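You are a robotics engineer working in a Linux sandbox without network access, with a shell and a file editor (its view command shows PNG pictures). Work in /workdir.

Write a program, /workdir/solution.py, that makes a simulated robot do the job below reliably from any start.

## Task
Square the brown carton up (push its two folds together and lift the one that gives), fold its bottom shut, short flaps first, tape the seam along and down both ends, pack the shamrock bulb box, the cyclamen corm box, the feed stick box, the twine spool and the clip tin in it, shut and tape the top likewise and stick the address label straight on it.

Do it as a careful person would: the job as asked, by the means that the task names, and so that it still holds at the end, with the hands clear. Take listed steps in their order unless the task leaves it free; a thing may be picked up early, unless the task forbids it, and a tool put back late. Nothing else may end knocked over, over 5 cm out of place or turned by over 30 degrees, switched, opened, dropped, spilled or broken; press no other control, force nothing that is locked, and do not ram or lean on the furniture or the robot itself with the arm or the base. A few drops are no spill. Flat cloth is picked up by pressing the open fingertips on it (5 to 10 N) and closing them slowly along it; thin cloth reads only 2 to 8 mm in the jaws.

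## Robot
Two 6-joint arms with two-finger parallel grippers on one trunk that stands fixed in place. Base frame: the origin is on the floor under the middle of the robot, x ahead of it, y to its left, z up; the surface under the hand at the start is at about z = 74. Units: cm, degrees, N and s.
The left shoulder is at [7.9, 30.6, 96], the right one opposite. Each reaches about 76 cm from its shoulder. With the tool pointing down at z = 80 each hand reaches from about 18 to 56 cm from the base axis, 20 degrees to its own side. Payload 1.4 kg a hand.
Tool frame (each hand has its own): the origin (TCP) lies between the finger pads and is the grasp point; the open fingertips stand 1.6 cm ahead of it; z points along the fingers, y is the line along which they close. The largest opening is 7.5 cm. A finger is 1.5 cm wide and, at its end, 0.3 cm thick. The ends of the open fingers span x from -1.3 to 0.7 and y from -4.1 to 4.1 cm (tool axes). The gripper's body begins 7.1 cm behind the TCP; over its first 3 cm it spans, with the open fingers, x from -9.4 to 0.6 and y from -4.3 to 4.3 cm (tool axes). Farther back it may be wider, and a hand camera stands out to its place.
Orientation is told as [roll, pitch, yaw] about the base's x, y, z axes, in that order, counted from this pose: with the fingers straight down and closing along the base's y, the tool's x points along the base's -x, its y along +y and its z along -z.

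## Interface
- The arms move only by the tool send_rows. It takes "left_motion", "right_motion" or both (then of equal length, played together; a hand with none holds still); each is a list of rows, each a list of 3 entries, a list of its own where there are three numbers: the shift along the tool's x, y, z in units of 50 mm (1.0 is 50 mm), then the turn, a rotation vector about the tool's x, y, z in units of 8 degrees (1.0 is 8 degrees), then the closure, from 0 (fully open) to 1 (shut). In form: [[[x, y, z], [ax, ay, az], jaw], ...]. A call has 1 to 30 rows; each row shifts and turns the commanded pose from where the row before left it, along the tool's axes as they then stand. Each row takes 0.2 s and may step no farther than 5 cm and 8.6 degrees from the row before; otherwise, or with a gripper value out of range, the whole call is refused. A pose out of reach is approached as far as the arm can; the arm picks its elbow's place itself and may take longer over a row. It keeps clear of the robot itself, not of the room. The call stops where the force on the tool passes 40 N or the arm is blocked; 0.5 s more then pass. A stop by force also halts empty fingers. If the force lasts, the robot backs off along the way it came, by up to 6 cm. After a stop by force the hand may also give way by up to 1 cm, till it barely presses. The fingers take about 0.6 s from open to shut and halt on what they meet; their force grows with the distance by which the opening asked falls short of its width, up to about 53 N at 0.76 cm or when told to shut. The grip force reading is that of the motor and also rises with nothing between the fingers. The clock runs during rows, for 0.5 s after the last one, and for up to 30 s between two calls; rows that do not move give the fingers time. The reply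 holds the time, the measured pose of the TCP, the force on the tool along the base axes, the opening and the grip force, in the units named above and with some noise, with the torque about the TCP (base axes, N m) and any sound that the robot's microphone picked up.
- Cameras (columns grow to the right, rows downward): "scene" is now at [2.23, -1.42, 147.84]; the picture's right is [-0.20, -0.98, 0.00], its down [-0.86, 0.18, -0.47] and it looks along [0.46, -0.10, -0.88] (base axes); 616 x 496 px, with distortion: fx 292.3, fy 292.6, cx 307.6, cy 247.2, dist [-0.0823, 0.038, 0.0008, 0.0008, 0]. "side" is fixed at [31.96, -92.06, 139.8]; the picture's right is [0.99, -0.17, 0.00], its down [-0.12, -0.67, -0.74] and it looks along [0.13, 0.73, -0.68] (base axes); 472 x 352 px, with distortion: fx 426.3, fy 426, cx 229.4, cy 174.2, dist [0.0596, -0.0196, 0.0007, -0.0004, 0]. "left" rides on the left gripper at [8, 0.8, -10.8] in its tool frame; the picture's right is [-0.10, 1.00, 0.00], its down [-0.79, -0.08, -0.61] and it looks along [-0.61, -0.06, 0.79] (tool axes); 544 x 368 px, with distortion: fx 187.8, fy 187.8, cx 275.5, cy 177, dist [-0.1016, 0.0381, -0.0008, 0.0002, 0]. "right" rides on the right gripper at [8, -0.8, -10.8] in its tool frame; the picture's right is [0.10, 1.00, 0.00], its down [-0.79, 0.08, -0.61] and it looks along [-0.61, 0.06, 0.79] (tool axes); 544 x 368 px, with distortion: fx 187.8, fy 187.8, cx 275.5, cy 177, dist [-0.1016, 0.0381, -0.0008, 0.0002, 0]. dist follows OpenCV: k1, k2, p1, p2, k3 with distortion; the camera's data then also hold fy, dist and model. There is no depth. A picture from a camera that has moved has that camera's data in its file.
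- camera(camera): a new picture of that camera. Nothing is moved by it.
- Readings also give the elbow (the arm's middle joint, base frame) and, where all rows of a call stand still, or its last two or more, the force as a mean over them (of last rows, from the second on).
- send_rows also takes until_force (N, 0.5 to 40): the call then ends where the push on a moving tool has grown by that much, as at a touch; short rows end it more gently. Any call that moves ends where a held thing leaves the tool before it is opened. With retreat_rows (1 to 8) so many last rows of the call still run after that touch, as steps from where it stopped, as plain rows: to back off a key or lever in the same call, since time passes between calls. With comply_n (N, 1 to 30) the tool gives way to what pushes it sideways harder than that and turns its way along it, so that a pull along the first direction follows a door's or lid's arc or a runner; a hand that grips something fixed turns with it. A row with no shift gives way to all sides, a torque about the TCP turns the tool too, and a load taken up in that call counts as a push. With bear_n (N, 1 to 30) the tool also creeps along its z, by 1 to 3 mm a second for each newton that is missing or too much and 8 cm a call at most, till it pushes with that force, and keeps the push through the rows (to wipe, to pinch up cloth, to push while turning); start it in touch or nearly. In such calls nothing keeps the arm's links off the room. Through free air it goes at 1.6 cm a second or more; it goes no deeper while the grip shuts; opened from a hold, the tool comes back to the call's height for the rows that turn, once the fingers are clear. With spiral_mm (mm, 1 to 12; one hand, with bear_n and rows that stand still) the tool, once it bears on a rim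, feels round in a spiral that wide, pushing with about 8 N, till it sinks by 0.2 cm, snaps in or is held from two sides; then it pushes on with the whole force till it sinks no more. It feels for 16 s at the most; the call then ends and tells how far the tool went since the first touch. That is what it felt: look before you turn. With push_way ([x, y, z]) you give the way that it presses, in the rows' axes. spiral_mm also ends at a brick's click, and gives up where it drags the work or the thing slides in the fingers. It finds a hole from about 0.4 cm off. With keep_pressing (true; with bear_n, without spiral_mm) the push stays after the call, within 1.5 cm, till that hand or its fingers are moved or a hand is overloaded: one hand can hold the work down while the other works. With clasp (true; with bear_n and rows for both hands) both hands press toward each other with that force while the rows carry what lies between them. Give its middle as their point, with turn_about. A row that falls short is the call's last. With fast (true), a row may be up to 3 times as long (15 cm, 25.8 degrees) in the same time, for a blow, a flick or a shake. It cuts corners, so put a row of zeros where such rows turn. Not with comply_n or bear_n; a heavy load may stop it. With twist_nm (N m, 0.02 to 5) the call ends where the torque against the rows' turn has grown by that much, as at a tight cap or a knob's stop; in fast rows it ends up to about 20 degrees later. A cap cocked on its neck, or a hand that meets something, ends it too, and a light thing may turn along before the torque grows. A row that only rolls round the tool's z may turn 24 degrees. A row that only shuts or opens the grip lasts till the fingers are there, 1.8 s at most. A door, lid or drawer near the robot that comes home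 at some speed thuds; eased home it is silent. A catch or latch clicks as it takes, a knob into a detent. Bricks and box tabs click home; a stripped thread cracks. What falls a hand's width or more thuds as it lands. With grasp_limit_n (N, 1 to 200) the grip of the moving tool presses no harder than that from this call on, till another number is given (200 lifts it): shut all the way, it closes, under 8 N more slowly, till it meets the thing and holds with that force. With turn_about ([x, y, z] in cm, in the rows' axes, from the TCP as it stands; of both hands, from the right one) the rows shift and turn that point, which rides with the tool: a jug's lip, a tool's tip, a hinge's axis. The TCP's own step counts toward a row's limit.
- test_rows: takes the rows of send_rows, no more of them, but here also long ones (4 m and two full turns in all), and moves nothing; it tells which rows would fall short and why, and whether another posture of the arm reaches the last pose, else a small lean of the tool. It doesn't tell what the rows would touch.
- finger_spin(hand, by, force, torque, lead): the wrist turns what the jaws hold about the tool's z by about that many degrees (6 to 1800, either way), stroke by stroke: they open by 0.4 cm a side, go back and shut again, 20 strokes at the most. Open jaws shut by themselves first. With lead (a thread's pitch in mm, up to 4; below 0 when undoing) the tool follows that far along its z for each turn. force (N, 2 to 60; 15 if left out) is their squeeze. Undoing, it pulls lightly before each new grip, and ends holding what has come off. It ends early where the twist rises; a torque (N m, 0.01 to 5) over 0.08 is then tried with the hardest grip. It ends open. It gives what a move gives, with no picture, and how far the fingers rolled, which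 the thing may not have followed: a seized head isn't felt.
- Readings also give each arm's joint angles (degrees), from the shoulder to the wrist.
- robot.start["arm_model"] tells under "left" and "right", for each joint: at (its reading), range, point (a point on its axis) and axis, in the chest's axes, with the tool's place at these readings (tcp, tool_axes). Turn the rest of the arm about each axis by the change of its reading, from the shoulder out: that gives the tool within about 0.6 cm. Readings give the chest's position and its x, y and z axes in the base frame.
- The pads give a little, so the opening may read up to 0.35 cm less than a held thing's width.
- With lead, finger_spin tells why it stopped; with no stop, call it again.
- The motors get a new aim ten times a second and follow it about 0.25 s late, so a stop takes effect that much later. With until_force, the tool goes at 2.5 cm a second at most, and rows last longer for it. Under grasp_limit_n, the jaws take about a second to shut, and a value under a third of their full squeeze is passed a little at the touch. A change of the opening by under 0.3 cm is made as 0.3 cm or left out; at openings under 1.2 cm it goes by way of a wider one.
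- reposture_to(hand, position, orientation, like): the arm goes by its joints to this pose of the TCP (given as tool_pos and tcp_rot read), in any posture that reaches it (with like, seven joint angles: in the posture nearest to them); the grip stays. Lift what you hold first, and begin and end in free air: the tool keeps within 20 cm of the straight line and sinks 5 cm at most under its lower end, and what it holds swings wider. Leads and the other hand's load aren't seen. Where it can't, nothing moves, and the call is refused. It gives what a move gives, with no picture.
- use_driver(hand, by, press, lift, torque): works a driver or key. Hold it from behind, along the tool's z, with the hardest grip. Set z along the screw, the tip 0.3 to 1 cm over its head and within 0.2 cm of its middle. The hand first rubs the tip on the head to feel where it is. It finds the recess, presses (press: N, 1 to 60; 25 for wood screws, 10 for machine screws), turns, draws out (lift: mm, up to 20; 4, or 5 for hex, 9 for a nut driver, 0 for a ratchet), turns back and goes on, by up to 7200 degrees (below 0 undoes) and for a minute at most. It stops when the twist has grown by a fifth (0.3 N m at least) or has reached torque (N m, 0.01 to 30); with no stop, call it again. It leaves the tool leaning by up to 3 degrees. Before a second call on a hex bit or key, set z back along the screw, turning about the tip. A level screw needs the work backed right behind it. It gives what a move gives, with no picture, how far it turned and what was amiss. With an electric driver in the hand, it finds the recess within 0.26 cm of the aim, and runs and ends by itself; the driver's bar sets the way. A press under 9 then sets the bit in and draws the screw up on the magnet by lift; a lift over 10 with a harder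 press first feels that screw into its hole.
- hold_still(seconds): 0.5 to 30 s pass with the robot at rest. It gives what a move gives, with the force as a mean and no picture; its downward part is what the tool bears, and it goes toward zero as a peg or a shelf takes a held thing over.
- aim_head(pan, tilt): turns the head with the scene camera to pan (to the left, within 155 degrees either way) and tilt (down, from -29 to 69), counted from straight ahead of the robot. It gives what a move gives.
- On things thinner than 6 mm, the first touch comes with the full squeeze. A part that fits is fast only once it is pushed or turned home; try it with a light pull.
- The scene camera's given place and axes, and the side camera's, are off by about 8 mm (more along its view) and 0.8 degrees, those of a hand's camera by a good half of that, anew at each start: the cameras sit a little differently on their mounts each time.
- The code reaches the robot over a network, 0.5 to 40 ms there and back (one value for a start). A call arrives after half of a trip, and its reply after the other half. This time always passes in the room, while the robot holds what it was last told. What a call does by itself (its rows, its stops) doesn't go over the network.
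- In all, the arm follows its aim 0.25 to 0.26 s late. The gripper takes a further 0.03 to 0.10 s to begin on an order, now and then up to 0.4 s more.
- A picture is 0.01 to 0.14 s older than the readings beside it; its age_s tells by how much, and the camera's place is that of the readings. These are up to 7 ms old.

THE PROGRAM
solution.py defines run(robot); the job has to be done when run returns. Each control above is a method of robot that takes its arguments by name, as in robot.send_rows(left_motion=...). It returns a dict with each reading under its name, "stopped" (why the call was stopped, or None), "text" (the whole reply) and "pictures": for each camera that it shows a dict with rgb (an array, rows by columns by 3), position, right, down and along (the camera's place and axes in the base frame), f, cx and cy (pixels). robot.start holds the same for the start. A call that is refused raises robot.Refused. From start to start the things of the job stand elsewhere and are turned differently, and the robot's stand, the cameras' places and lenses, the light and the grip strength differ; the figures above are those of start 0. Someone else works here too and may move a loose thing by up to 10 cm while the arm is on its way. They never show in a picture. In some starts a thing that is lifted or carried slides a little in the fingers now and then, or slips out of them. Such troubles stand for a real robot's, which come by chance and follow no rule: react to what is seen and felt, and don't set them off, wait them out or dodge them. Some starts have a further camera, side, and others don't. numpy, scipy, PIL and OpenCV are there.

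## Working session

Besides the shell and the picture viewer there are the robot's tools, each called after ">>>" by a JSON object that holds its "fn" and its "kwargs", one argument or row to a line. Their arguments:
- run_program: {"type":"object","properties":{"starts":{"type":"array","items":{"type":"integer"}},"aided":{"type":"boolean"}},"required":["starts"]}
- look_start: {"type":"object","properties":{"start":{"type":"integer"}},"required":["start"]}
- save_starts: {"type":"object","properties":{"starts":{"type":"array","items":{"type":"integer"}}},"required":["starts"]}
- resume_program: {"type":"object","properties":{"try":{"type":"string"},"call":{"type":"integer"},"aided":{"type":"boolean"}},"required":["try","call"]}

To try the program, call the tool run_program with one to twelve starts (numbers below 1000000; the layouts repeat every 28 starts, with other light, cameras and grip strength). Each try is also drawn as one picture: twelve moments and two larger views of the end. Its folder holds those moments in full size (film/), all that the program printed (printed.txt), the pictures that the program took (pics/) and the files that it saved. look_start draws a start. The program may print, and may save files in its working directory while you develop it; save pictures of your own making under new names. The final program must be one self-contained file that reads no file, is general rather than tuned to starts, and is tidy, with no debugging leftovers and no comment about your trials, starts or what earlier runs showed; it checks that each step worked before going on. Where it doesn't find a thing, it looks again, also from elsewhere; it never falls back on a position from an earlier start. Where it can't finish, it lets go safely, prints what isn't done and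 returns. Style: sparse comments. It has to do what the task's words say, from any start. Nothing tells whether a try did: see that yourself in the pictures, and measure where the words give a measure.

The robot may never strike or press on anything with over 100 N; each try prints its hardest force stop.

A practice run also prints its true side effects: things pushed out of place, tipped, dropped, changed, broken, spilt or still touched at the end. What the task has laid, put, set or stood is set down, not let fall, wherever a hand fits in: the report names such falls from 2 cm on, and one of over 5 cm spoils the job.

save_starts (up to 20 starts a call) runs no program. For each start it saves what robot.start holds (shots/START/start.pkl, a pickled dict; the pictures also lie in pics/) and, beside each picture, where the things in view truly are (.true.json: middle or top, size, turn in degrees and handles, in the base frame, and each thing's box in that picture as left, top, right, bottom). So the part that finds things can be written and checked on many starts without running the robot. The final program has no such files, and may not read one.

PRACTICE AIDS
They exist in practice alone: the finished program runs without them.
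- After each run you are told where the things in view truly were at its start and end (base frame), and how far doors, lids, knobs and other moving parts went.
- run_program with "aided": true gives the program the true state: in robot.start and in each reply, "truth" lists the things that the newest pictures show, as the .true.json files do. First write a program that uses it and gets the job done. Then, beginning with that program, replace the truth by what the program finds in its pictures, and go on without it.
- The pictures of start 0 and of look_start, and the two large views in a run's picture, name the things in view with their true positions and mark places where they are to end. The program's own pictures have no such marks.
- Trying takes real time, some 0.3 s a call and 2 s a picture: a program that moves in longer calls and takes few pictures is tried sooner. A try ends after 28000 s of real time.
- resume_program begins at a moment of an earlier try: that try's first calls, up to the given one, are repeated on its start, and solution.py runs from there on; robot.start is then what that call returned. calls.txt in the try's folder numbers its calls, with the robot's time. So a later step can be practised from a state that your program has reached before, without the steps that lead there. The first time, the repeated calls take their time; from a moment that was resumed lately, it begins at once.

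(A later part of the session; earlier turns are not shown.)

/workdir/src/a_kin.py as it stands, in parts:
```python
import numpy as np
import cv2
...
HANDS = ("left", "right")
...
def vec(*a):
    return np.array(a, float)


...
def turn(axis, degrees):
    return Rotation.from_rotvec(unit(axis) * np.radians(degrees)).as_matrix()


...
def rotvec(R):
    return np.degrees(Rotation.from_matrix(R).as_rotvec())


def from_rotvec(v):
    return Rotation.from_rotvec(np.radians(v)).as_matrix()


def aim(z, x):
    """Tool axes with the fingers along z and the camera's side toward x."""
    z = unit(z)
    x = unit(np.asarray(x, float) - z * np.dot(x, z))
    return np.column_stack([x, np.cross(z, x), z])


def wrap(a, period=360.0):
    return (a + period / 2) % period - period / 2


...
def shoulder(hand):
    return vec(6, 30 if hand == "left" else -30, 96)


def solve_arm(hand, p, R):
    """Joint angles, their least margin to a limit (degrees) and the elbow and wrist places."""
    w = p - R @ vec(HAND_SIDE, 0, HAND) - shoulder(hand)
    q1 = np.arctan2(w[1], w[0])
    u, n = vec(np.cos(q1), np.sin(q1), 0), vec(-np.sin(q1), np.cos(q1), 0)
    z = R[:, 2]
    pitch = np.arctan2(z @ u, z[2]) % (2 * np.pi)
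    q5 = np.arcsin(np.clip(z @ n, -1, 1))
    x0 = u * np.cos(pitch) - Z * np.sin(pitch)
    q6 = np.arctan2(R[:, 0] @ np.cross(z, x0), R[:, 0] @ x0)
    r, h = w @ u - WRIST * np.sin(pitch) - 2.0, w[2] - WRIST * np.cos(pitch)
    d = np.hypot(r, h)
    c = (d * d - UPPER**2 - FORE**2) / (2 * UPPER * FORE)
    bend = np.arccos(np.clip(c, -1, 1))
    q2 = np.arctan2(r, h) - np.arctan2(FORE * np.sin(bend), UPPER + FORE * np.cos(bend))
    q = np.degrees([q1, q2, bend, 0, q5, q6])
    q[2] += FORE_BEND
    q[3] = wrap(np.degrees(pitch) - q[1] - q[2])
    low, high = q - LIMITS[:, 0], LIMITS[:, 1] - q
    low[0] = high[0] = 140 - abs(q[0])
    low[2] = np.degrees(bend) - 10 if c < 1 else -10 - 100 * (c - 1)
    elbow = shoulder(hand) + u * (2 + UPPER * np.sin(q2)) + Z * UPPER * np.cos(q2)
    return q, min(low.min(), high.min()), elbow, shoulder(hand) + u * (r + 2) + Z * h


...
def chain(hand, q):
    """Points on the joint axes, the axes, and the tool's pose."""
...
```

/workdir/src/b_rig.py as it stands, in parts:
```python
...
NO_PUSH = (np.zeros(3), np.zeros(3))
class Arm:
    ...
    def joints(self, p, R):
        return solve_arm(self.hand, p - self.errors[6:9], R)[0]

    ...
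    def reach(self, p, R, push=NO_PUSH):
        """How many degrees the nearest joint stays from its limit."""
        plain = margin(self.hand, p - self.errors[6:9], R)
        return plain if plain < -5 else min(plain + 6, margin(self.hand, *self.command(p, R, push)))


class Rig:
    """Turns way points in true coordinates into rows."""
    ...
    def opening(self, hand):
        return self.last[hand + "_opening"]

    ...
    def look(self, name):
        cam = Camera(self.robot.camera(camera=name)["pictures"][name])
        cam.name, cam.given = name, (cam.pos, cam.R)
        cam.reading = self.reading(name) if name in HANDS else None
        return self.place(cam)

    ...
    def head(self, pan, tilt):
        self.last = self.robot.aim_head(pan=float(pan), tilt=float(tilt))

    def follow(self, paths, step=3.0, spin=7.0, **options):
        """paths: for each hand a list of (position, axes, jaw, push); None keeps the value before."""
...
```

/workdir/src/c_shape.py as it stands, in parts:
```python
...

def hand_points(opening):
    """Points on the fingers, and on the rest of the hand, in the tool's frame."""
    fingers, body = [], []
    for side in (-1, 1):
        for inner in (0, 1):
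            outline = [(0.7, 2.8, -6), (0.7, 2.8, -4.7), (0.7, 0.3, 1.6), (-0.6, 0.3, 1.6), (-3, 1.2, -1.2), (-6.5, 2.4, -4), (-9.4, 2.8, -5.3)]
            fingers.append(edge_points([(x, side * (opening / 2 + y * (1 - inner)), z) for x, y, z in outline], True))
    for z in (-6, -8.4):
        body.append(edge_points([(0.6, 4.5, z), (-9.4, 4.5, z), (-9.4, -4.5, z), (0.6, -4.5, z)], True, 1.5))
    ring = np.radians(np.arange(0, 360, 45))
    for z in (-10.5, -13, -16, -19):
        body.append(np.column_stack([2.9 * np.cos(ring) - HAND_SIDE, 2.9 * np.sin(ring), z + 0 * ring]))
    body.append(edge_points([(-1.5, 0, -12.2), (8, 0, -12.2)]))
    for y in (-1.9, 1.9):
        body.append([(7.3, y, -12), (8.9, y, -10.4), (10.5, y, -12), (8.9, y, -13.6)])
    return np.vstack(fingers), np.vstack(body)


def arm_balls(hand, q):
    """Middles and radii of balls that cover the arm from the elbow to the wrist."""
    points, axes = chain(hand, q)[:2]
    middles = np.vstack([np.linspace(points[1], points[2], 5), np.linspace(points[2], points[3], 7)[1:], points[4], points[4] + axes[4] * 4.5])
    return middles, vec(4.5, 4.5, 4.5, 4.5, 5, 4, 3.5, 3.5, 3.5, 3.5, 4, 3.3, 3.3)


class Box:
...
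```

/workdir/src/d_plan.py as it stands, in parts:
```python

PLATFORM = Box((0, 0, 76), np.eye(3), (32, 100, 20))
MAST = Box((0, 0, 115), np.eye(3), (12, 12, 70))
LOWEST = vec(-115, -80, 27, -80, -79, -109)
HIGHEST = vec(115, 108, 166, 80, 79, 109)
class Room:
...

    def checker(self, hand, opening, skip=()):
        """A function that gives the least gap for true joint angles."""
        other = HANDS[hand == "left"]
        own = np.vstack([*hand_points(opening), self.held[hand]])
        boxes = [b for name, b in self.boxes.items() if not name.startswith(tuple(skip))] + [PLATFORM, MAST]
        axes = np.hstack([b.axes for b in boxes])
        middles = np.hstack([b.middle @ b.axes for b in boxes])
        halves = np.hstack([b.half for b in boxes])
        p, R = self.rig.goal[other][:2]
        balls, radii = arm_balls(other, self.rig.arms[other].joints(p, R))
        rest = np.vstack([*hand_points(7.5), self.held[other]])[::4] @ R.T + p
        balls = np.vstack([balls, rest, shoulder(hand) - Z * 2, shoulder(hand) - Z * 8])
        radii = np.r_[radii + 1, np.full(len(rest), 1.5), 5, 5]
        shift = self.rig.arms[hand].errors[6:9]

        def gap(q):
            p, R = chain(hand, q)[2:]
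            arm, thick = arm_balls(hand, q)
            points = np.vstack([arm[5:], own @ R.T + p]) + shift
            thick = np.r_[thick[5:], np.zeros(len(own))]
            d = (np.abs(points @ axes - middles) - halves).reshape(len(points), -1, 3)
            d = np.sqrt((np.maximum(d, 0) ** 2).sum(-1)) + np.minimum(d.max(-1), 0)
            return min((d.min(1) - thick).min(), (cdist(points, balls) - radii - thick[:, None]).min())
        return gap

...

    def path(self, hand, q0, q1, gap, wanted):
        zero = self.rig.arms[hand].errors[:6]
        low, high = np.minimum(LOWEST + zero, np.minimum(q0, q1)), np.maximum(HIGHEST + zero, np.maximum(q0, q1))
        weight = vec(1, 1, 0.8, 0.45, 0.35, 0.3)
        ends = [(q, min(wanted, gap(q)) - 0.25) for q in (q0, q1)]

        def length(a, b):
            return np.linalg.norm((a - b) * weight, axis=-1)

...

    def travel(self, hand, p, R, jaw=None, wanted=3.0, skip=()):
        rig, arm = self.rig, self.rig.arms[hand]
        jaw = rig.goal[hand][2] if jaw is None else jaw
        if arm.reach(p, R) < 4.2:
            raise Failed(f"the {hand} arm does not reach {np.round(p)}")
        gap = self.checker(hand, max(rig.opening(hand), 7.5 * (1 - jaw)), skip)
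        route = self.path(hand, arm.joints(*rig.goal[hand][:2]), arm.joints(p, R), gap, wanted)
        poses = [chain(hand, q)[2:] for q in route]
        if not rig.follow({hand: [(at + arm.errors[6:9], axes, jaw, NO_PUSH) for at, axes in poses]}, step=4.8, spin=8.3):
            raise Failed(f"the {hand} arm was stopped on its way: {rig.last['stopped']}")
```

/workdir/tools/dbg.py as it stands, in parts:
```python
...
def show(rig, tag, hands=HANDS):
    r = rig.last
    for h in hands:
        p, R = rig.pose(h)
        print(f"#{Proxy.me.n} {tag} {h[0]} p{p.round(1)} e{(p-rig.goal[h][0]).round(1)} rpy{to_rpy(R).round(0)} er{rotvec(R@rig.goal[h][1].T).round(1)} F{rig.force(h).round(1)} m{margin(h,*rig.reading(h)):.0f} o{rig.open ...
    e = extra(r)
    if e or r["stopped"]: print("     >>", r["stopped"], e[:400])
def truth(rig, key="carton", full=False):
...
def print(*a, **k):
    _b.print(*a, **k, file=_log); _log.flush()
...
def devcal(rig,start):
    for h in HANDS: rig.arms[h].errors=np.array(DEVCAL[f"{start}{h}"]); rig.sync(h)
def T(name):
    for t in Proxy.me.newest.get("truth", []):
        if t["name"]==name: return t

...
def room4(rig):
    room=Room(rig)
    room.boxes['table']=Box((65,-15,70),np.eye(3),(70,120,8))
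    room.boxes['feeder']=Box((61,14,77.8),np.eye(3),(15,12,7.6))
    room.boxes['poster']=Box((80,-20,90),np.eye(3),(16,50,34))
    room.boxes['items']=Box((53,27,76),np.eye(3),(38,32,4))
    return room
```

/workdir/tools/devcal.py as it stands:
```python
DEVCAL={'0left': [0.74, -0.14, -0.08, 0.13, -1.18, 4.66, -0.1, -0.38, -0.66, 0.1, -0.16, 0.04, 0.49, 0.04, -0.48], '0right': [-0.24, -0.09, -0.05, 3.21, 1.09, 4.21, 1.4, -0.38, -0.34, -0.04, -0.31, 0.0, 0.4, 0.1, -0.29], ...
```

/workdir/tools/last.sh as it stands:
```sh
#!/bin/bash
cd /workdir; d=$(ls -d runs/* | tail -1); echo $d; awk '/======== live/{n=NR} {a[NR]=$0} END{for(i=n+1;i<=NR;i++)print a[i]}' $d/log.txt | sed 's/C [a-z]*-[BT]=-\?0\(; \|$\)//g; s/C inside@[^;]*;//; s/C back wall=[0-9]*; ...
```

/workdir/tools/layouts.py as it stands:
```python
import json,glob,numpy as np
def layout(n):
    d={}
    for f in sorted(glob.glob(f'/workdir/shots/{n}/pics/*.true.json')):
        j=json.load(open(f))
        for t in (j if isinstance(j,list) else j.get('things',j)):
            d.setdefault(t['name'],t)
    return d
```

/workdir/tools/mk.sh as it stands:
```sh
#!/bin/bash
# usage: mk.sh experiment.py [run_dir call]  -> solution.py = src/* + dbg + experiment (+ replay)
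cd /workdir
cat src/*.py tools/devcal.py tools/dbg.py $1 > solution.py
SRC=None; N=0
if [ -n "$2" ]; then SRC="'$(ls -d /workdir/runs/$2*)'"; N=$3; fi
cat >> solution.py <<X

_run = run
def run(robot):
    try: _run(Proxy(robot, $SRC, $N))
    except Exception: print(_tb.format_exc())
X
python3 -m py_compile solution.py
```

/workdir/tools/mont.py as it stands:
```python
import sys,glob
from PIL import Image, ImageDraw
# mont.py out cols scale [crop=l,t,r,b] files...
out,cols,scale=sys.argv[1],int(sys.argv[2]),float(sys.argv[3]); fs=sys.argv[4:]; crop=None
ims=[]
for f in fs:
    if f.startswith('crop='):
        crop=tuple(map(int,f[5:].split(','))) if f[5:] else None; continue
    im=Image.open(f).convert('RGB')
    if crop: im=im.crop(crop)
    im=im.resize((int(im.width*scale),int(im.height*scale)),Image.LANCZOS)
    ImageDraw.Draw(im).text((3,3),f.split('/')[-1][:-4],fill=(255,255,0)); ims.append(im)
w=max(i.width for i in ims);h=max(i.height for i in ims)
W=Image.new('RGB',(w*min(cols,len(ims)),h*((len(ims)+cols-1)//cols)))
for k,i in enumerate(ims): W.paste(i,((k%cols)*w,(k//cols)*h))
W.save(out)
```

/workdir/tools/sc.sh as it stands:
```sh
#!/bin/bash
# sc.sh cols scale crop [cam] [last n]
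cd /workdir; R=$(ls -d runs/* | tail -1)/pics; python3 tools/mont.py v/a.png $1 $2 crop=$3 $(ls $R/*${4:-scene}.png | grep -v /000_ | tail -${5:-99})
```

>>> {"fn": "resume_program", "kwargs": {
  "try": "024_start4",
  "call": 21,
  "aided": true
}}

```text
start 4: the program ran to its end; ended at 110 s after 50 calls; force stops 0; side effects: sp gun is still touched; picture: runs/026_start4/film.png
truly, at the start (base frame, cm): brown carton middle [49.5, -6.5, 74.2], turned -90.0 degrees; shamrock bulb box middle [50.2, 33.1, 76.0], turned 86.0 degrees; brown carton inside top [45.0, -6.5, 82.8], turned -90.0 degrees; cyclamen corm box middle [58.4, 27.0, 76.0], turned 121.0 degrees; feed stick box middle [41.2, 25.3, 75.2], turned 130.0 degrees; twine spool middle [69.4, 27.5, 75.9], turned 145.0 degrees; clip tin middle [39.6, 13.8, 75.5], turned -174.0 degrees; address label middle [59.0, 14.0, 81.5], turned -90.0 degrees; brown carton front bottom flap middle [40.1, -6.5, 74.2], turned to 0.0 degrees (shut 90.0, open 0.0); brown carton left bottom flap middle [40.5, -3.0, 74.9], turned to 0.0 degrees (shut 90.0, open 0.0); brown carton back bottom flap middle [40.1, -23.5, 75.2], turned to 0.0 degrees (shut 90.0, open 0.0); brown carton left wall middle [49.5, -3.0, 74.9], turned to 2.0 degrees (shut 90.0, open 0.0); brown carton right bottom flap middle [40.5, -27.0, 74.5], turned to -0.0 degrees (shut 90.0, open 0.0); brown carton back wall middle [49.5, -23.5, 75.2], turned to 178.0 degrees (shut 90.0, open 0.0); spider plantlet middle [49.9, 73.3, 79.8], turned 90.0 degrees; brown carton right wall middle [49.5, -27.0, 74.5], turned to 2.0 degrees (shut 90.0, open 0.0)
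truly, at the end (base frame, cm): shamrock bulb box middle [50.2, 33.1, 76.0], turned 86.0 degrees; brown carton inside top [45.0, -6.5, 82.9], turned -90.0 degrees; cyclamen corm box middle [58.4, 27.0, 76.0], turned 121.0 degrees; feed stick box middle [41.2, 25.3, 75.2], turned 130.0 degrees; twine spool middle [69.4, 27.5, 75.9], turned 145.0 degrees; clip tin middle [39.6, 13.8, 75.5], turned -174.0 degrees; address label middle [59.0, 14.0, 81.5], turned -90.0 degrees; red tape gun middle [49.0, -29.3, 89.3], turned 126.0 degrees; brown carton front bottom flap middle [40.1, -6.5, 74.2], turned to 0.0 degrees (shut 90.0, open 0.0); brown carton left bottom flap middle [40.5, -3.0, 74.9], turned to 0.0 degrees (shut 90.0, open 0.0); brown carton left wall middle [49.5, -3.0, 74.9], turned to 2.0 degrees (shut 90.0, open 0.0); brown carton back bottom flap middle [40.1, -23.5, 75.1], turned to 0.0 degrees (shut 90.0, open 0.0); brown carton back wall middle [49.5, -23.5, 75.1], turned to 178.0 degrees (shut 90.0, open 0.0); brown carton right bottom flap middle [40.5, -27.0, 74.5], turned to 0.0 degrees (shut 90.0, open 0.0); brown carton right wall middle [49.5, -27.0, 74.5], turned to 2.0 degrees (shut 90.0, open 0.0); brown carton front top flap middle [58.9, -6.5, 74.2], turned to 0.0 degrees (shut 90.0, open 0.0)
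truly, parts that move: brown carton front bottom flap turns from 90 (shut) to 0 (open) degrees: 0 at the start, 0 to 0 on the way, 0 at the end; brown carton left bottom flap turns from 90 (shut) to 0 (open) degrees: 0 at the start, 0 to 0 on the way, 0 at the end; brown carton back bottom flap turns from 90 (shut) to 0 (open) degrees: 0 at the start, 0 to 0 on the way, 0 at the end; brown carton left wall turns from 90 (shut) to 0 (open) degrees: 2 at the start, 2 to 2 on the way, 2 at the end; brown carton right bottom flap turns from 90 (shut) to 0 (open) degrees: -0 at the start, -0 to -0 on the way, 0 at the end; brown carton back wall turns from 90 (shut) to 0 (open) degrees: 178 at the start, 178 to 178 on the way, 178 at the end; brown carton right wall turns from 90 (shut) to 0 (open) degrees: 2 at the start, 2 to 2 on the way, 2 at the end; brown carton right top flap turns from 90 (shut) to 0 (open) degrees: -0 at the start, -0 to -0 on the way, -0 at the end
```

```bash
cd /workdir; tools/last.sh; tools/sc.sh 3 1.5 150,20,430,180 left
```

```text
runs/026_start4
    {'name': 'red tape gun', 'centre': [49.7, -34.2, 96.2], 'size': [30.7, 12.5, 5.8], 'yaw': -93.0, 'tilt': 89, 'foot_top_z': [80.0, 112.4], 'handles': [[49.8, -30.9, 105.1]]}
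observe 25
#28 press r p[ 49.7 -38.   92.1] e[-0.1 -0.3 -0. ] rpy[ 66. -56. -62.] er[-1.3  0.2 -0.2] F[-0.8 -0.1  7.2] m34 o2.17
#31 roll r p[ 50.5 -30.2  93. ] e[ 0.7 -2.4  0.9] rpy[ 69. -60. -68.] er[-4.6 -2.8 -3.9] F[ 0.3 -3.6  7. ] m29 o2.17
#34 up r p[ 49.6 -27.   95.9] e[-0.2 -0.3  0.3] rpy[ 69. -55. -64.] er[-0.  -0.7 -0.2] F[-0.1 -0.2 -4.2] m30 o2.17
#40 press r p[ 49.  -29.5  95.9] e[-0.8 -0.1 -1.2] rpy[ -0. -72.   0.] er[-0.1  2.7  0. ] F[-1.7 -0.6 17.4] m34 o2.17
#43 roll r p[ 49.5 -20.2  96.5] e[-0.3 -2.8 -0.5] rpy[-28. -72.  24.] er[-8.6  1.4 -2.9] F[ 0.3 -3.4 15.8] m40 o2.17
#46 up r p[ 50.  -16.5 100.5] e[ 0.2 -0.1 -0.1] rpy[  1. -76.  -1.] er[ 0.2 -0.7 -0.3] F[ 0.   0.  -4.9] m46 o2.17
#52 press r p[ 50.  -15.1  95. ] e[0.2 0.3 0.6] rpy[-72. -52.  66.] er[ 4.2 -1.5 -0.6] F[-0.  -0.3  9.5] m44 o2.17
#55 roll r p[ 50.1 -15.   95. ] e[ 0.  0. -0.] rpy[-73. -52.  66.] er[0. 0. 0.] F[-0.4 -2.5  8.3] m44 o2.17
#58 up r p[ 50.1 -15.   95. ] e[0. 0. 0.] rpy[-73. -52.  66.] er[0. 0. 0.] F[-0.7 -3.3  6.7] m43 o2.17
#64 press r p[ 50.3 -19.7  95.7] e[ 0.5  1.2 -0.4] rpy[ 39. -71. -35.] er[1.9 0.3 2.5] F[-1.3 -0.9 11.4] m36 o2.17
#67 roll r p[ 50.5 -29.3  95.4] e[ 0.7  1.6 -0.7] rpy[ 41. -70. -36.] er[3.  0.3 3.3] F[-0.4  1.4  8.2] m34 o2.17
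#70 up r p[ 50.2 -29.1  96.2] e[ 0.4  0.8 -3.4] rpy[ 30. -67. -27.] er[1.4 5.1 2.2] F[ 0.  -0.2 -5.2] m39 o2.17
```

View /workdir/v/a.png

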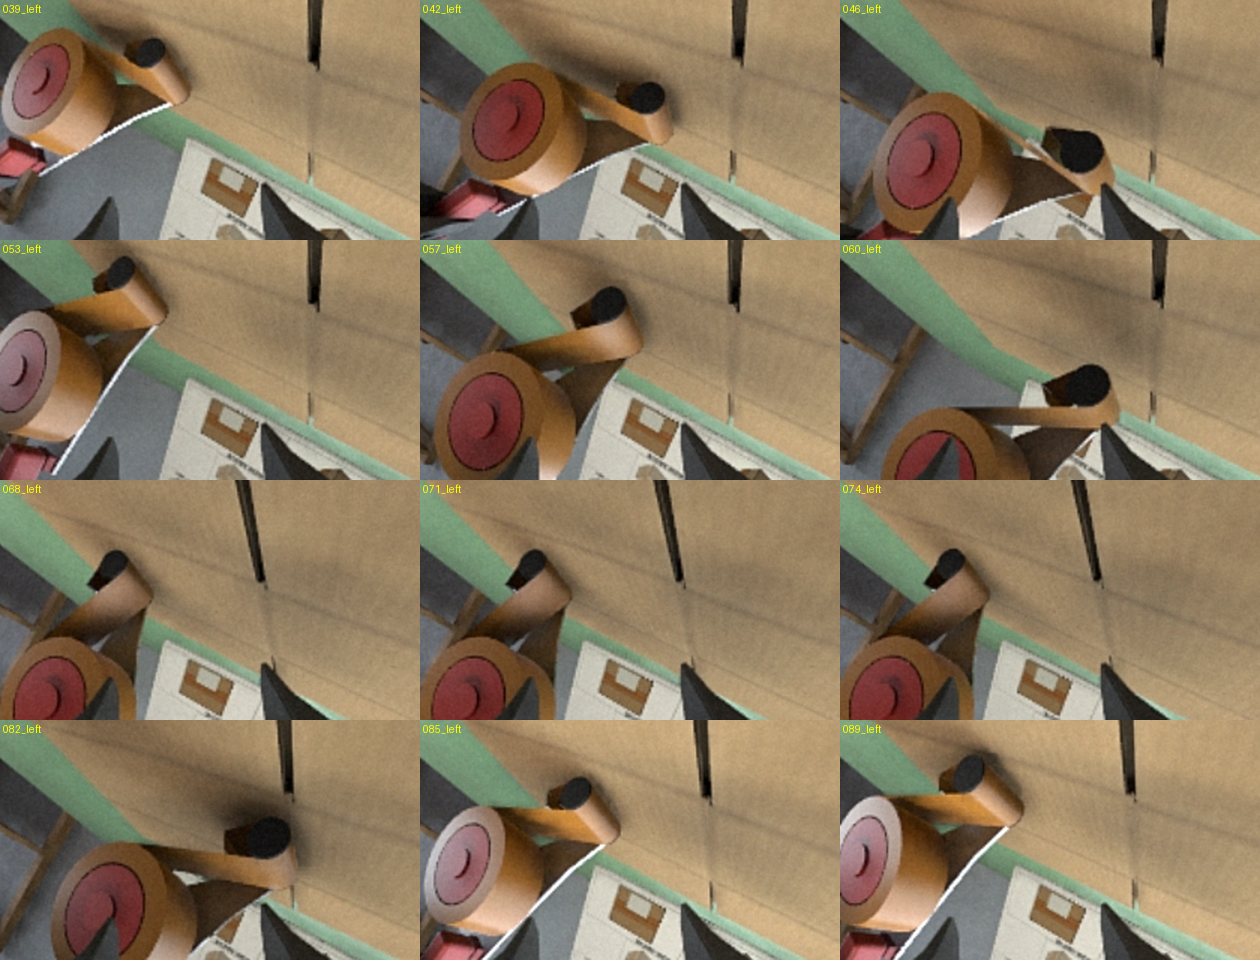

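```bash
cd /workdir
cat > /tmp/t.py <<'EOF'
exec(open('/workdir/tools/vis.py').read())
exec(open('/workdir/tools/layouts.py').read())
for n in range(28):
    d=layout(n); t=d['brown carton inside']; a=np.radians(t['yaw']); ex=vec(np.cos(a),np.sin(a),0); ey=np.cross(Z,ex); o=vec(*t['top'][:2],74)+ey*4.5
    r=lambda s,h='left':np.linalg.norm((o+ex*s-ey*2-shoulder(h))[:2])
    f=lambda k:(np.round((np.array(d[k]['centre'])-o)@np.c_[ex,ey]).astype(int).tolist() if k in d else None)
    its=sorted([f(k) for k in d if any(w in k for w in('box','spool','tin'))],key=lambda v:-v[0])
    print(n,o[:2].round(),round(t['yaw']+90),'rL',round(r(-12)),round(r(5)),'rR',round(r(29,'right')),'lab',f('address label'),'items',*its[:3])
EOF
python3 /tmp/t.py
```

```text
0 [ 42. -27.] 1 rL 57 71 rR 44 lab [-22, 21] items [-19, -6] [-21, 6] [-28, -2]
1 [ 46. -10.] -17 rL 50 58 rR 31 lab [-29, 0] items [-19, -23] [-20, -11] [-33, -15]
2 [ 52. -22.] -7 rL 61 72 rR 46 lab [-22, 13] items [-17, 1] [-24, -6] [-33, 0]
3 [ 52. -16.] 2 rL 55 68 rR 47 lab [-19, 14] items [-19, -4] [-30, 2] [-32, 19]
4 [50. -6.] 0 rL 48 59 rR 42 lab [-20, 10] items [-20, -10] [-32, -8] [-34, 9]
5 [50. -6.] 0 rL 48 59 rR 42 lab [-20, 10] items [-23, -13] [-25, -1] [-38, -7]
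6 [ 35. -27.] 19 rL 52 69 rR 45 lab [-16, 29] items [-17, 12] [-25, 17] [-25, 38]
7 [ 54. -16.] 0 rL 58 69 rR 49 lab [-20, 10] items [-20, -3] [-22, -13] [-39, -14]
8 [ 48. -16.] 23 rL 50 66 rR 53 lab [-18, 20] items [-21, 12] [-23, -3] [-35, 2]
9 [ 37. -19.] 17 rL 46 62 rR 41 lab [-22, 24] items [-19, 7] [-29, 13] [-32, 36]
10 [ 46. -24.] -25 rL 60 68 rR 32 lab [-24, -2] items [-11, -24] [-17, -18] [-21, -10]
11 [ 47. -20.] 11 rL 53 68 rR 48 lab [-27, 11] items [-21, -6] [-29, 2] [-37, 20]
12 [ 49. -25.] 1 rL 59 72 rR 48 lab [-29, 14] items [-21, 4] [-23, -5] [-32, -5]
13 [ 55. -28.] -10 rL 67 78 rR 49 lab [-23, 0] items [-18, -14] [-26, -21] [-33, -13]
14 [50. -6.] 0 rL 48 59 rR 42 lab [-20, 10] items [-21, -11] [-22, -1] [-33, 18]
15 [ 52. -14.] -22 rL 59 64 rR 35 lab [-24, -3] items [-16, -22] [-25, -17] [-36, -28]
16 [ 44. -16.] 0 rL 50 63 rR 40 lab [-20, 10] items [-21, -10] [-30, -8] [-38, -1]
17 [ 37. -25.] 25 rL 51 68 rR 47 lab [-15, 27] items [-20, 21] [-26, 31] [-28, 9]
18 [ 54. -18.] 14 rL 57 71 rR 56 lab [-21, 14] items [-21, -6] [-31, 1] [-40, 23]
19 [ 50. -15.] -19 rL 56 63 rR 34 lab [-26, 6] items [-18, -12] [-29, -11] [-36, -19]
20 [ 44. -32.] 23 rL 61 77 rR 56 lab [-19, 20] items [-21, 36] [-23, -6] [-24, 4]
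21 [ 54. -17.] -21 rL 62 68 rR 38 lab [-24, -2] items [-15, -25] [-21, -13] [-29, -20]
22 [ 44. -22.] 0 rL 54 67 rR 42 lab [-20, 10] items [-19, -1] [-24, -12] [-32, 16]
23 [40. -8.] 19 rL 39 55 rR 42 lab [-15, 23] items [-24, 0] [-25, 9] [-26, 27]
24 [ 40. -21.] -2 rL 51 65 rR 37 lab [-24, 11] items [-22, -1] [-23, -14] [-32, -4]
25 [ 50. -24.] 20 rL 58 74 rR 56 lab [-26, 16] items [-21, -3] [-29, 35] [-34, 7]
26 [ 44. -12.] 0 rL 47 59 rR 38 lab [-20, 10] items [-18, -2] [-21, -15] [-34, 20]
27 [ 50. -14.] 1 rL 52 64 rR 44 lab [-18, 11] items [-25, -1] [-31, 12] [-33, 20]
```

View /workdir/v/lay.png

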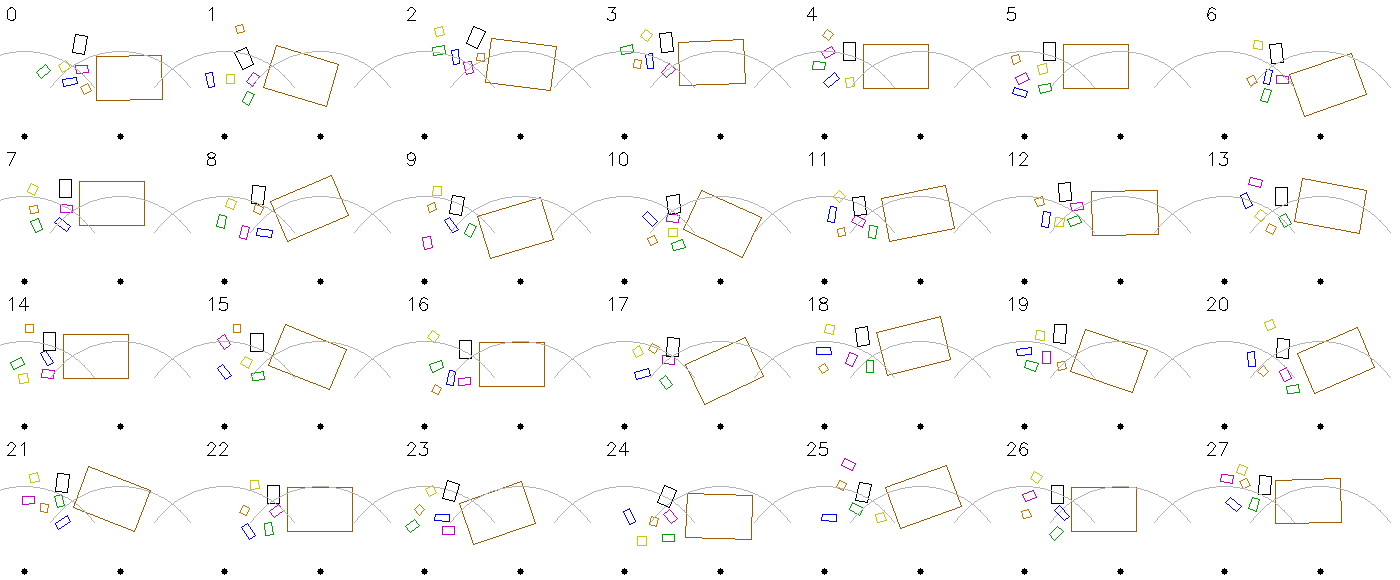

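```bash
cd /workdir; cat > exp/e13.py <<'EOF'
def run(robot):
    rig=Rig(robot); devcal(rig,4)
    t=T('brown carton inside'); a=np.radians(t['yaw']); ex=vec(np.cos(a),np.sin(a),0); ey=np.cross(Z,ex); o=vec(*t['top'][:2],74)+ey*4.5
    def pics(): rig.look('scene'); truth(rig)
    rig.head(-10,52)
    RL=aim(ex*.7-Z+ey*.4,-ey-ex*.3); RR=aim(-ex*.8-Z+ey*.1,-ey); R2=aim(-ex*.4-Z+ey*.7,-ey)
    TIP=vec(0,0,1.6)
    def P(s,t,z,R,pt=TIP): return o+ex*s+ey*t+Z*z-R@pt
    def arc(a,sh,R,r=17): return P(12+sh+r*np.cos(np.radians(a)),-2,.3+r*np.sin(np.radians(a)),R)
    U=lambda a: ex*np.cos(np.radians(a))+Z*np.sin(np.radians(a))
    RL0=aim(ex*.3-Z+ey*.3,-ey-ex*.3)
    rig.follow({'left':[(P(-13.5,-2,12,RL0),RL0,1)],'right':[(P(30.5,-2,12,RR),RR,1)]})
    rig.follow({'left':[(P(-13.2,-2,-.3,RL0),)],'right':[(P(30.5,-2,.6,RR),)]},step=2)
    rig.follow({'left':[(P(-12,-2,-.3,RL0),)],'right':[(P(29,-2,.7,RR),)]},step=.5)
    for F in(8,16):
        rig.follow({'left':[(None,None,None,((ex-Z*.4)*F,TIP))]*3,'right':[(None,None,None,(-ex*F,TIP))]*3})
    seq=((8,16),(14,15),(25,12),(35,8),(45,5))
    rig.follow({'left':[(None,None,None,((ex*(U(a)@ex)-Z*.4)*F,TIP)) for a,F in seq],'right':[(arc(a,0,RR),RR,1,(-U(a)*F,TIP)) for a,F in seq]},step=.6);pics()
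    rig.follow({'left':[(P(-12+6,-2,0,RL),RL,1,(ex*3-Z,TIP)),(P(-12+12,-2,0,RL),RL,1,(ex*3-Z,TIP))],'right':[(arc(55,6,RR),RR,1,(-U(55)*4,TIP)),(arc(65,12,RR),RR,1,(-U(65)*4,TIP))]},step=.6);show(rig,'shift');pics()
    rig.follow({'left':[(P(-5,-2,4,RL),RL,1,NO_PUSH),(P(-22,-12,25,RL),)],'right':[(None,None,None,(-Z*5,TIP))]})
    last=65
    for top in(90,120,140,160):
        rig.follow({'right':[(arc(a,12,R2 if a>80 else RR),R2 if a>80 else RR,1,(-Z*5*np.sin(np.radians(a))**4,TIP)) for a in range(last,top+1,5)]},step=.6);show(rig,f'a{top}',['right']);pics()
        back=[a for a in range(top,int(top*.6)-20,-5)]
        rig.follow({'right':[(arc(a,12,R2,17+min(1,(top-a)/10)*.0)+Z*(.6 if a>90 else 0),R2,1,NO_PUSH) for a in back]},step=1);show(rig,f'back{back[-1]}',['right']);pics()
        last=back[-1]
EOF
tools/mk.sh exp/e13.py
```

```text
(no output)
```

>>> {"fn": "run_program", "kwargs": {
  "starts": [4],
  "aided": true
}}

```text
start 4: the program ran to its end; ended at 81 s after 33 calls; force stops 0; side effects: none; picture: runs/027_start4/film.png
truly, at the start (base frame, cm): brown carton middle [49.5, -6.5, 74.2], turned -90.0 degrees; shamrock bulb box middle [50.2, 33.1, 76.0], turned 86.0 degrees; brown carton inside top [45.0, -6.5, 82.8], turned -90.0 degrees; cyclamen corm box middle [58.4, 27.0, 76.0], turned 121.0 degrees; feed stick box middle [41.2, 25.3, 75.2], turned 130.0 degrees; twine spool middle [69.4, 27.5, 75.9], turned 145.0 degrees; clip tin middle [39.6, 13.8, 75.5], turned -174.0 degrees; address label middle [59.0, 14.0, 81.5], turned -90.0 degrees; brown carton front bottom flap middle [40.1, -6.5, 74.2], turned to 0.0 degrees (shut 90.0, open 0.0); brown carton left bottom flap middle [40.5, -3.0, 74.9], turned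 to 0.0 degrees (shut 90.0, open 0.0); brown carton back bottom flap middle [40.1, -23.5, 75.2], turned to 0.0 degrees (shut 90.0, open 0.0); brown carton left wall middle [49.5, -3.0, 74.9], turned to 2.0 degrees (shut 90.0, open 0.0); brown carton right bottom flap middle [40.5, -27.0, 74.5], turned to -0.0 degrees (shut 90.0, open 0.0); brown carton back wall middle [49.5, -23.5, 75.2], turned to 178.0 degrees (shut 90.0, open 0.0); spider plantlet middle [49.9, 73.3, 79.8], turned 90.0 degrees; brown carton right wall middle [49.5, -27.0, 74.5], turned to 2.0 degrees (shut 90.0, open 0.0)
truly, at the end (base frame, cm): brown carton middle [50.2, -11.0, 74.2], turned -92.0 degrees; shamrock bulb box middle [50.2, 33.1, 76.0], turned 86.0 degrees; brown carton inside top [45.8, -10.9, 82.8], turned -92.0 degrees; cyclamen corm box middle [58.4, 27.0, 76.0], turned 121.0 degrees; feed stick box middle [41.2, 25.3, 75.2], turned 130.0 degrees; twine spool middle [69.4, 27.5, 75.9], turned 145.0 degrees; clip tin middle [39.6, 13.8, 75.5], turned -174.0 degrees; address label middle [59.0, 14.0, 81.5], turned -90.0 degrees; brown carton back wall middle [49.6, -27.8, 77.2], turned to 171.2 degrees (shut 90.0, open 0.0); brown carton right wall middle [49.5, -31.5, 75.5], turned to 8.8 degrees (shut 90.0, open 0.0); brown carton back bottom flap middle [40.2, -27.5, 77.2], turned to 0.0 degrees (shut 90.0, open 0.0); brown carton right bottom flap middle [40.5, -31.1, 75.5], turned to -0.1 degrees (shut 90.0, open 0.0); brown carton back top flap middle [59.0, -28.2, 77.2], turned to 0.0 degrees (shut 90.0, open 0.0); brown carton right top flap middle [58.5, -31.8, 75.5], turned to -0.1 degrees (shut 90.0, open 0.0); red tape gun middle [50.4, -49.2, 76.9], turned 9.0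 degrees; brown carton front bottom flap middle [40.8, -10.7, 74.2], turned to 0.2 degrees (shut 90.0, open 0.0)
truly, parts that move: brown carton front bottom flap turns from 90 (shut) to 0 (open) degrees: 0 at the start, 0 to 0.2 on the way, 0.2 at the end; brown carton left bottom flap turns from 90 (shut) to 0 (open) degrees: 0 at the start, 0 to 0 on the way, 0 at the end; brown carton back bottom flap turns from 90 (shut) to 0 (open) degrees: 0 at the start, 0 to 0 on the way, 0 at the end; brown carton left wall turns from 90 (shut) to 0 (open) degrees: 2 at the start, 2 to 52 on the way, 8.8 at the end; brown carton right bottom flap turns from 90 (shut) to 0 (open) degrees: -0 at the start, -0.1 to -0 on the way, -0.1 at the end; brown carton back wall turns from 90 (shut) to 0 (open) degrees: 178 at the start, 128 to 178 on the way, 171.2 at the end; brown carton right wall turns from 90 (shut) to 0 (open) degrees: 2 at the start, 2 to 52 on the way, 8.8 at the end; brown carton right top flap turns from 90 (shut) to 0 (open) degrees: -0 at the start, -0.1 to -0 on the way, -0.1 at the end
```

```bash
cd /workdir; tools/last.sh; tools/sc.sh 4 1 180,130,500,370
```

```text
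runs/027_start4
     T: C@[49.4, -6.4, 74.2] y-91.0 t0;  C left wall=36; C right wall=36;  
#9 shift l p[47.7 -2.2 75.6] e[0. 0. 0.] rpy[-30. -23.  -2.] er[0. 0. 0.] F[-0.9  6.   1.4] m67 o0.0
#9 shift r p[ 47.2 -38.1  89.1] e[0. 0. 0.] rpy[36. -3. -2.] er[0. 0. 0.] F[ 0.  -2.7  1.4] m0 o0.0
     >> None right hand out of reach, approached as far as the arm can: row 17 (row 17: joint 4 at its end (1 is at the shoulder); short by 0.5 cm and 0.0 degrees)
     T: C@[50.3, -14.8, 74.2] y-93.0 t0;  C left wall=52; C right wall=52;  
#12 a90 r p[ 47.3 -37.9  88.4] e[0. 0. 0.] rpy[37. -3. -2.] er[0. 0. 0.] F[-3.1  0.   0.1] m-0 o0.0
     >> None right hand out of reach, approached as far as the arm can: row 3 (row 3: joint 4 at its end (1 is at the shoulder); short by 0.8 cm and 1.0 degrees)
     T: C@[50.2, -11.0, 74.2] y-92.0 t0;  C right wall=9;  
#15 back35 r p[ 46.4 -44.7  85.5] e[-0.2  0.2  0.2] rpy[ 26. -30. -14.] er[ 0.2  0.3 -0.4] F[-1.7  1.2 -0.3] m56 o0.0
     T: C@[50.2, -11.0, 74.2] y-92.0 t0;  C right wall=9;  
#17 a120 r p[ 46.9 -45.2  85.3] e[0. 0. 0.] rpy[37. -7. -5.] er[0. 0. 0.] F[-2.9  2.4  0.7] m0 o0.0
     >> None right hand out of reach, approached as far as the arm can: row 5 (row 5: joint 4 at its end (1 is at the shoulder); short by 0.5 cm and 4.0 degrees)
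     T: C@[50.2, -11.0, 74.2] y-92.0 t0;  C right wall=9;  
#20 back55 r p[ 46.4 -40.6  89.2] e[-0.2  0.2 -0.2] rpy[ 26. -30. -14.] er[0.3 0.3 0. ] F[-3.3  2.9 -0.3] m57 o0.0
     T: C@[50.2, -11.0, 74.2] y-92.0 t0;  C right wall=9;  
#22 a140 r p[ 47.1 -41.4  88.5] e[0. 0. 0.] rpy[36. -6. -4.] er[0. 0. 0.] F[-3.4  1.7 -1.2] m1 o0.0
     >> None right hand out of reach, approached as far as the arm can: row 5 (row 5: joint 4 at its end (1 is at the shoulder); short by 0.3 cm and 3.0 degrees)
     T: C@[50.2, -11.0, 74.2] y-92.0 t0;  C right wall=9;  
#25 back65 r p[ 46.7 -38.2  90.8] e[ 0.1 -0.  -0.1] rpy[ 25. -30. -14.] er[-0.1  0.2 -0. ] F[-2.   1.1 -0.6] m57 o0.0
     T: C@[50.2, -11.0, 74.2] y-92.0 t0;  C right wall=9;  
#29 a160 r p[ 47.2 -15.1  81.2] e[ 0.6 -0.1 -0.2] rpy[ 25. -32. -14.] er[-0.8 -1.3 -1. ] F[-1.4 -0.9  1.8] m55 o0.0
     T: C@[50.2, -11.0, 74.2] y-92.0 t0;  C left wall=9;  C right wall=9
#32 back80 r p[ 46.6 -33.7  92.1] e[-0.   0.2 -0.2] rpy[ 25. -32. -15.] er[-1.  -1.8 -1.3] F[-0.7  0.3  0.3] m63 o0.0
     T: C@[50.2, -11.0, 74.2] y-92.0 t0;   C right wall=9; 
```

View /workdir/v/a.png

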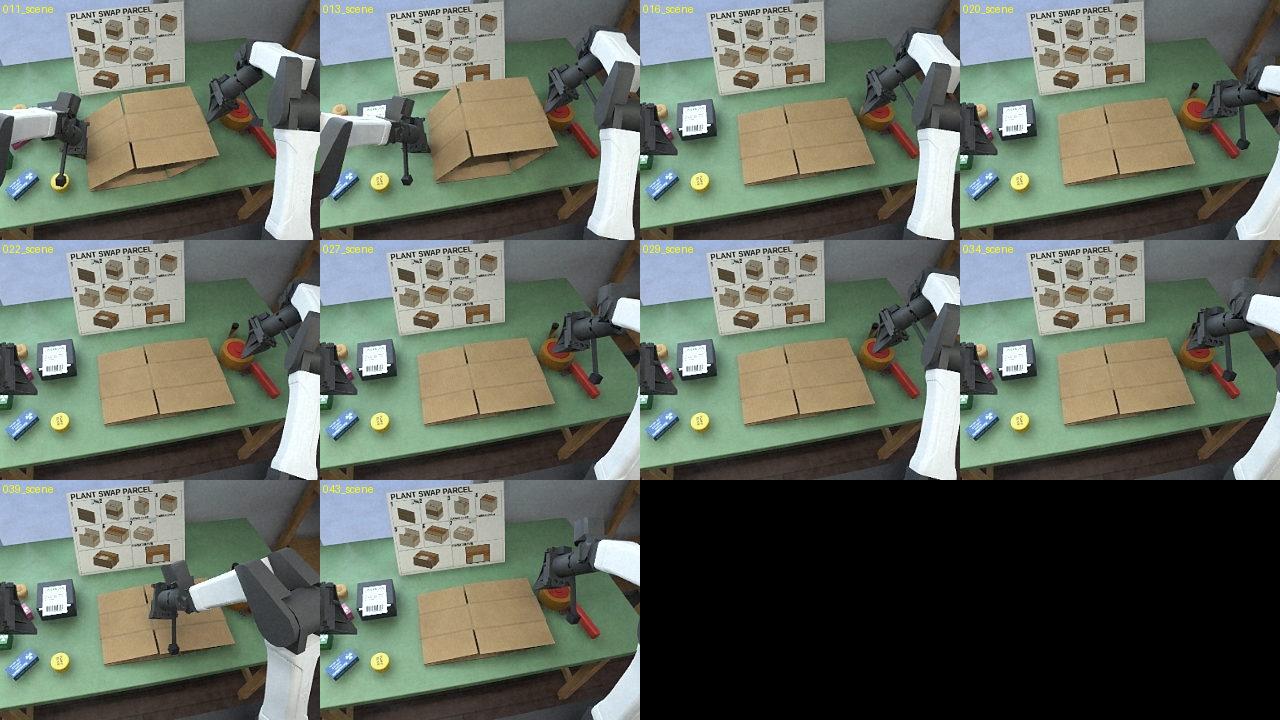

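```bash
cd /workdir; python3 - <<'EOF'
p='/workdir/src/d_plan.py'; s=open(p).read()
a=s.index("    def checker("); b=s.index("    def path(")
s=s[:a]+'''    def checker(self, hand, opening, skip=(), extra=(), other=None):
        """A function that gives, for true joint angles, the arm's points and their gaps."""
        name = HANDS[hand == "left"]
        own = np.vstack([*hand_points(opening), self.held[hand]])
        boxes = [b for key, b in self.boxes.items() if not key.startswith(tuple(skip))] + [PLATFORM, MAST, *extra]
        axes = np.hstack([b.axes for b in boxes])
        middles = np.hstack([b.middle @ b.axes for b in boxes])
        halves = np.hstack([b.half for b in boxes])
        balls, radii = shoulder(hand) - np.outer([2, 8], Z), vec(5, 5)
        if other is not False:
            p, R, jaw = (other or self.rig.goal[name])[:3]
            arm, thick = arm_balls(name, self.rig.arms[name].joints(p, R))
            rest = np.vstack([*hand_points(7.5 * (1 - jaw)), self.held[name]])[::3] @ R.T + p
            balls, radii = np.vstack([balls, arm, rest]), np.r_[radii, thick + 1.5, np.full(len(rest), 1.5)]
        shift = self.rig.arms[hand].errors[6:9]

        def gaps(q):
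            p, R = chain(hand, q)[2:]
            arm, thick = arm_balls(hand, q)
            points = np.vstack([arm[5:], own @ R.T + p]) + shift
            thick = np.r_[thick[5:], np.zeros(len(own))]
            d = (np.abs(points @ axes - middles) - halves).reshape(len(points), -1, 3)
            d = np.sqrt((np.maximum(d, 0) ** 2).sum(-1)) + np.minimum(d.max(-1), 0)
            return points, np.minimum(d.min(1), (cdist(points, balls) - radii).min(1)) - thick
        return gaps

    def gap(self, hand, p, R, opening=7.5, **more):
        return self.checker(hand, opening, **more)(self.rig.arms[hand].joints(p, R))[1].min()

    def ease(self, hand, tip, R, point=TIP, opening=0.0, stiff=(1, 1, 1), near=None, wanted=2.0, slope=0.3, **more):
        """Turns the hand about its working point, as little as reach and clearance ask. Gives p, R and a cost."""
        gaps, arm = self.checker(hand, opening, **more), self.rig.arms[hand]
        ends = point + np.outer([-0.5, 0.5], Y) * opening

        def faults(v):
            axes = R @ from_rotvec(v)
            p = tip - axes @ point
            q, spare = solve_arm(hand, p - arm.errors[6:9], axes)[:2]
            points, d = gaps(q)
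            away = cdist(points, ends @ axes.T + p).min(1)
            short = np.maximum(np.minimum(wanted, slope * (away - 2.5)) - d, 0) * (away > 1.5)
            asked = q - arm.errors[:6]
            limits = np.maximum(np.r_[LOWEST + 7 - asked, asked - HIGHEST + 7, 8 - spare], 0)
            smooth = 0 * v if near is None else rotvec(near.T @ axes) * 0.06
            return np.r_[v * stiff * 0.05, smooth, limits * 0.5, 2.5 * short.max(), 0.5 * np.linalg.norm(short)]

        first = np.zeros(3) if near is None else rotvec(R.T @ near) * (np.array(stiff) < 5)
        fit = least_squares(lambda u: faults(u - 1000), first + 1000, diff_step=3e-4, x_scale=10, max_nfev=15, ftol=3e-3)
        R = R @ from_rotvec(fit.x - 1000)
        return tip - R @ point, R, fit.cost

    def stroke(self, hand, tips, choices, scenes=None, others=None, **more):
        """Poses along a working point's path, from the best of several nominal orientations (one, or one a step)."""
        best = (np.inf, None)
        for choice in choices:
            poses, cost, near = [], 0, None
            for i, tip in enumerate(tips):
                here = dict(more, **({"extra": scenes[i]} if scenes else {}), **({"other": others[i]} if others else {}))
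                p, near, part = self.ease(hand, tip, choice if np.ndim(choice) == 2 else choice[i], near=near, **here)
                poses.append((p, near))
                cost += part / len(tips)
                if cost > best[0]:
                    break
            else:
                best = (cost, poses)
        self.cost = best[0]
        return best[1]

'''+s[b:]
s=s.replace('''        gap = self.checker(hand, max(rig.opening(hand), 7.5 * (1 - jaw)), skip)
        route = self.path(hand, arm.joints(*rig.goal[hand][:2]), arm.joints(p, R), gap, wanted)''','''        gaps = self.checker(hand, max(rig.opening(hand), 7.5 * (1 - jaw)), **more)
        route = self.path(hand, arm.joints(*rig.goal[hand][:2]), arm.joints(p, R), lambda q: gaps(q)[1].min(), wanted)''').replace("wanted=3.0, skip=()):","wanted=3.0, **more):")
s=s.replace("PLATFORM = Box(","TIP = vec(0, 0, 1.6)\nPLATFORM = Box(")
open(p,'w').write(s)
p='/workdir/src/c_shape.py'; s=open(p).read()
s=s.replace("def hand_points(opening):","@lru_cache(64)\ndef hand_points(opening):")
open(p,'w').write(s)
p='/workdir/src/a_kin.py'; s=open(p).read()
s=s.replace("import numpy as np","from functools import lru_cache\n\nimport numpy as np",1)
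s=s.replace('''def wrap(a''','''def cross(a, b):
    return np.array([a[1] * b[2] - a[2] * b[1], a[2] * b[0] - a[0] * b[2], a[0] * b[1] - a[1] * b[0]])


def sin(degrees):
    return np.sin(np.radians(degrees))


def cos(degrees):
    return np.cos(np.radians(degrees))


def wrap(a''').replace("np.cross(z, x0)","cross(z, x0)").replace("np.cross(z, x)","cross(z, x)")
open(p,'w').write(s)
EOF
cat >> tools/dbg.py <<'EOF'
def report(room,hand,poses,tag=''):
    print(tag,hand,f'cost {room.cost:.1f} margins',[round(room.rig.arms[hand].reach(p,R)) for p,R in poses],'z',poses[0][1][:,2],poses[-1][1][:,2],'x',poses[0][1][:,0],poses[-1][1][:,0])
def poses_of(poses,jaw=None,pushes=None,point=vec(0,0,1.6)):
    return [(p,R,jaw,None if pushes is None else (pushes[i],point)) for i,(p,R) in enumerate(poses)]
EOF
cat > exp/e13.py <<'EOF'
def run(robot):
    rig=Rig(robot); devcal(rig,4); room=room4(rig); del room.boxes['items']
    room.boxes['gun']=Box((53,-48,77),turn(Z,10),(26,13,6))
    t=T('brown carton inside'); a=np.radians(t['yaw']); ex=vec(np.cos(a),np.sin(a),0); ey=np.cross(Z,ex); o=vec(*t['top'][:2],74)+ey*4.5
    def pics(): rig.look('scene'); truth(rig)
    rig.head(-10,52)
    RL=aim(ex*.7-Z+ey*.4,-ey-ex*.3); RR=aim(-ex*.8-Z+ey*.1,-ey); R2=aim(-ex*.4-Z+ey*.7,-ey)
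    def P(s,t,z,R,pt=TIP): return o+ex*s+ey*t+Z*z-R@pt
    def tip(a,sh,r=17): return o+ex*(12+sh+r*cos(a))-ey*2+Z*(.3+r*sin(a))
    def arc(seq): 
        poses=room.stroke('right',[tip(*s) for s in seq],[[RR if s[0]<60 else R2 for s in seq]],other=False); report(room,'right',poses); return poses
    U=lambda a: ex*cos(a)+Z*sin(a)
    RL0=aim(ex*.3-Z+ey*.3,-ey-ex*.3)
    rig.follow({'left':[(P(-13.5,-2,12,RL0),RL0,1)],'right':[(P(30.5,-2,12,RR),RR,1)]})
    rig.follow({'left':[(P(-13.2,-2,-.3,RL0),)],'right':[(P(30.5,-2,.6,RR),)]},step=2)
    rig.follow({'left':[(P(-12,-2,-.3,RL0),)],'right':[(P(29,-2,.7,RR),)]},step=.5)
    for F in(8,16):
        rig.follow({'left':[(None,None,None,((ex-Z*.4)*F,TIP))]*3,'right':[(None,None,None,(-ex*F,TIP))]*3})
    seq=((8,16),(14,15),(25,12),(35,8),(45,5))
    rig.follow({'left':[(None,None,None,((ex*(U(a)@ex)-Z*.4)*F,TIP)) for a,F in seq],'right':poses_of(arc([(a,0) for a,F in seq]),1,[-U(a)*F for a,F in seq])},step=.6);pics()
    rig.follow({'left':[(P(-12+6,-2,0,RL),RL,1,(ex*3-Z,TIP)),(P(-12+12,-2,0,RL),RL,1,(ex*3-Z,TIP))],'right':poses_of(arc([(58,6),(72,12)]),1,[-U(58)*4,-U(72)*4])},step=.6);show(rig,'shift');pics()
    rig.follow({'right':poses_of(arc([(80,12),(90,12)]),1,[-Z*5]*2)},step=.6);pics()
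    rig.follow({'left':[(P(-5,-2,4,RL),RL,1,NO_PUSH),(P(-22,-12,25,RL),)]})
    last=90
    for top in(95,125,145,165):
        A=range(last,top+1,5); poses=arc([(a,12) for a in A])
        rig.follow({'right':poses_of(poses,1,[-Z*5*sin(a)**4 for a in A])},step=.6);show(rig,f'a{top}',['right']);pics()
        back=list(range(top,int(top*.6)-20,-5))
        rig.follow({'right':poses_of(arc([(a,12,17+.6*(a>90)) for a in back]),1,[0*Z]*99)},step=1);show(rig,f'back{back[-1]}',['right']);pics()
        last=back[-1]
EOF
tools/mk.sh exp/e13.py
```

```text
(no output)
```

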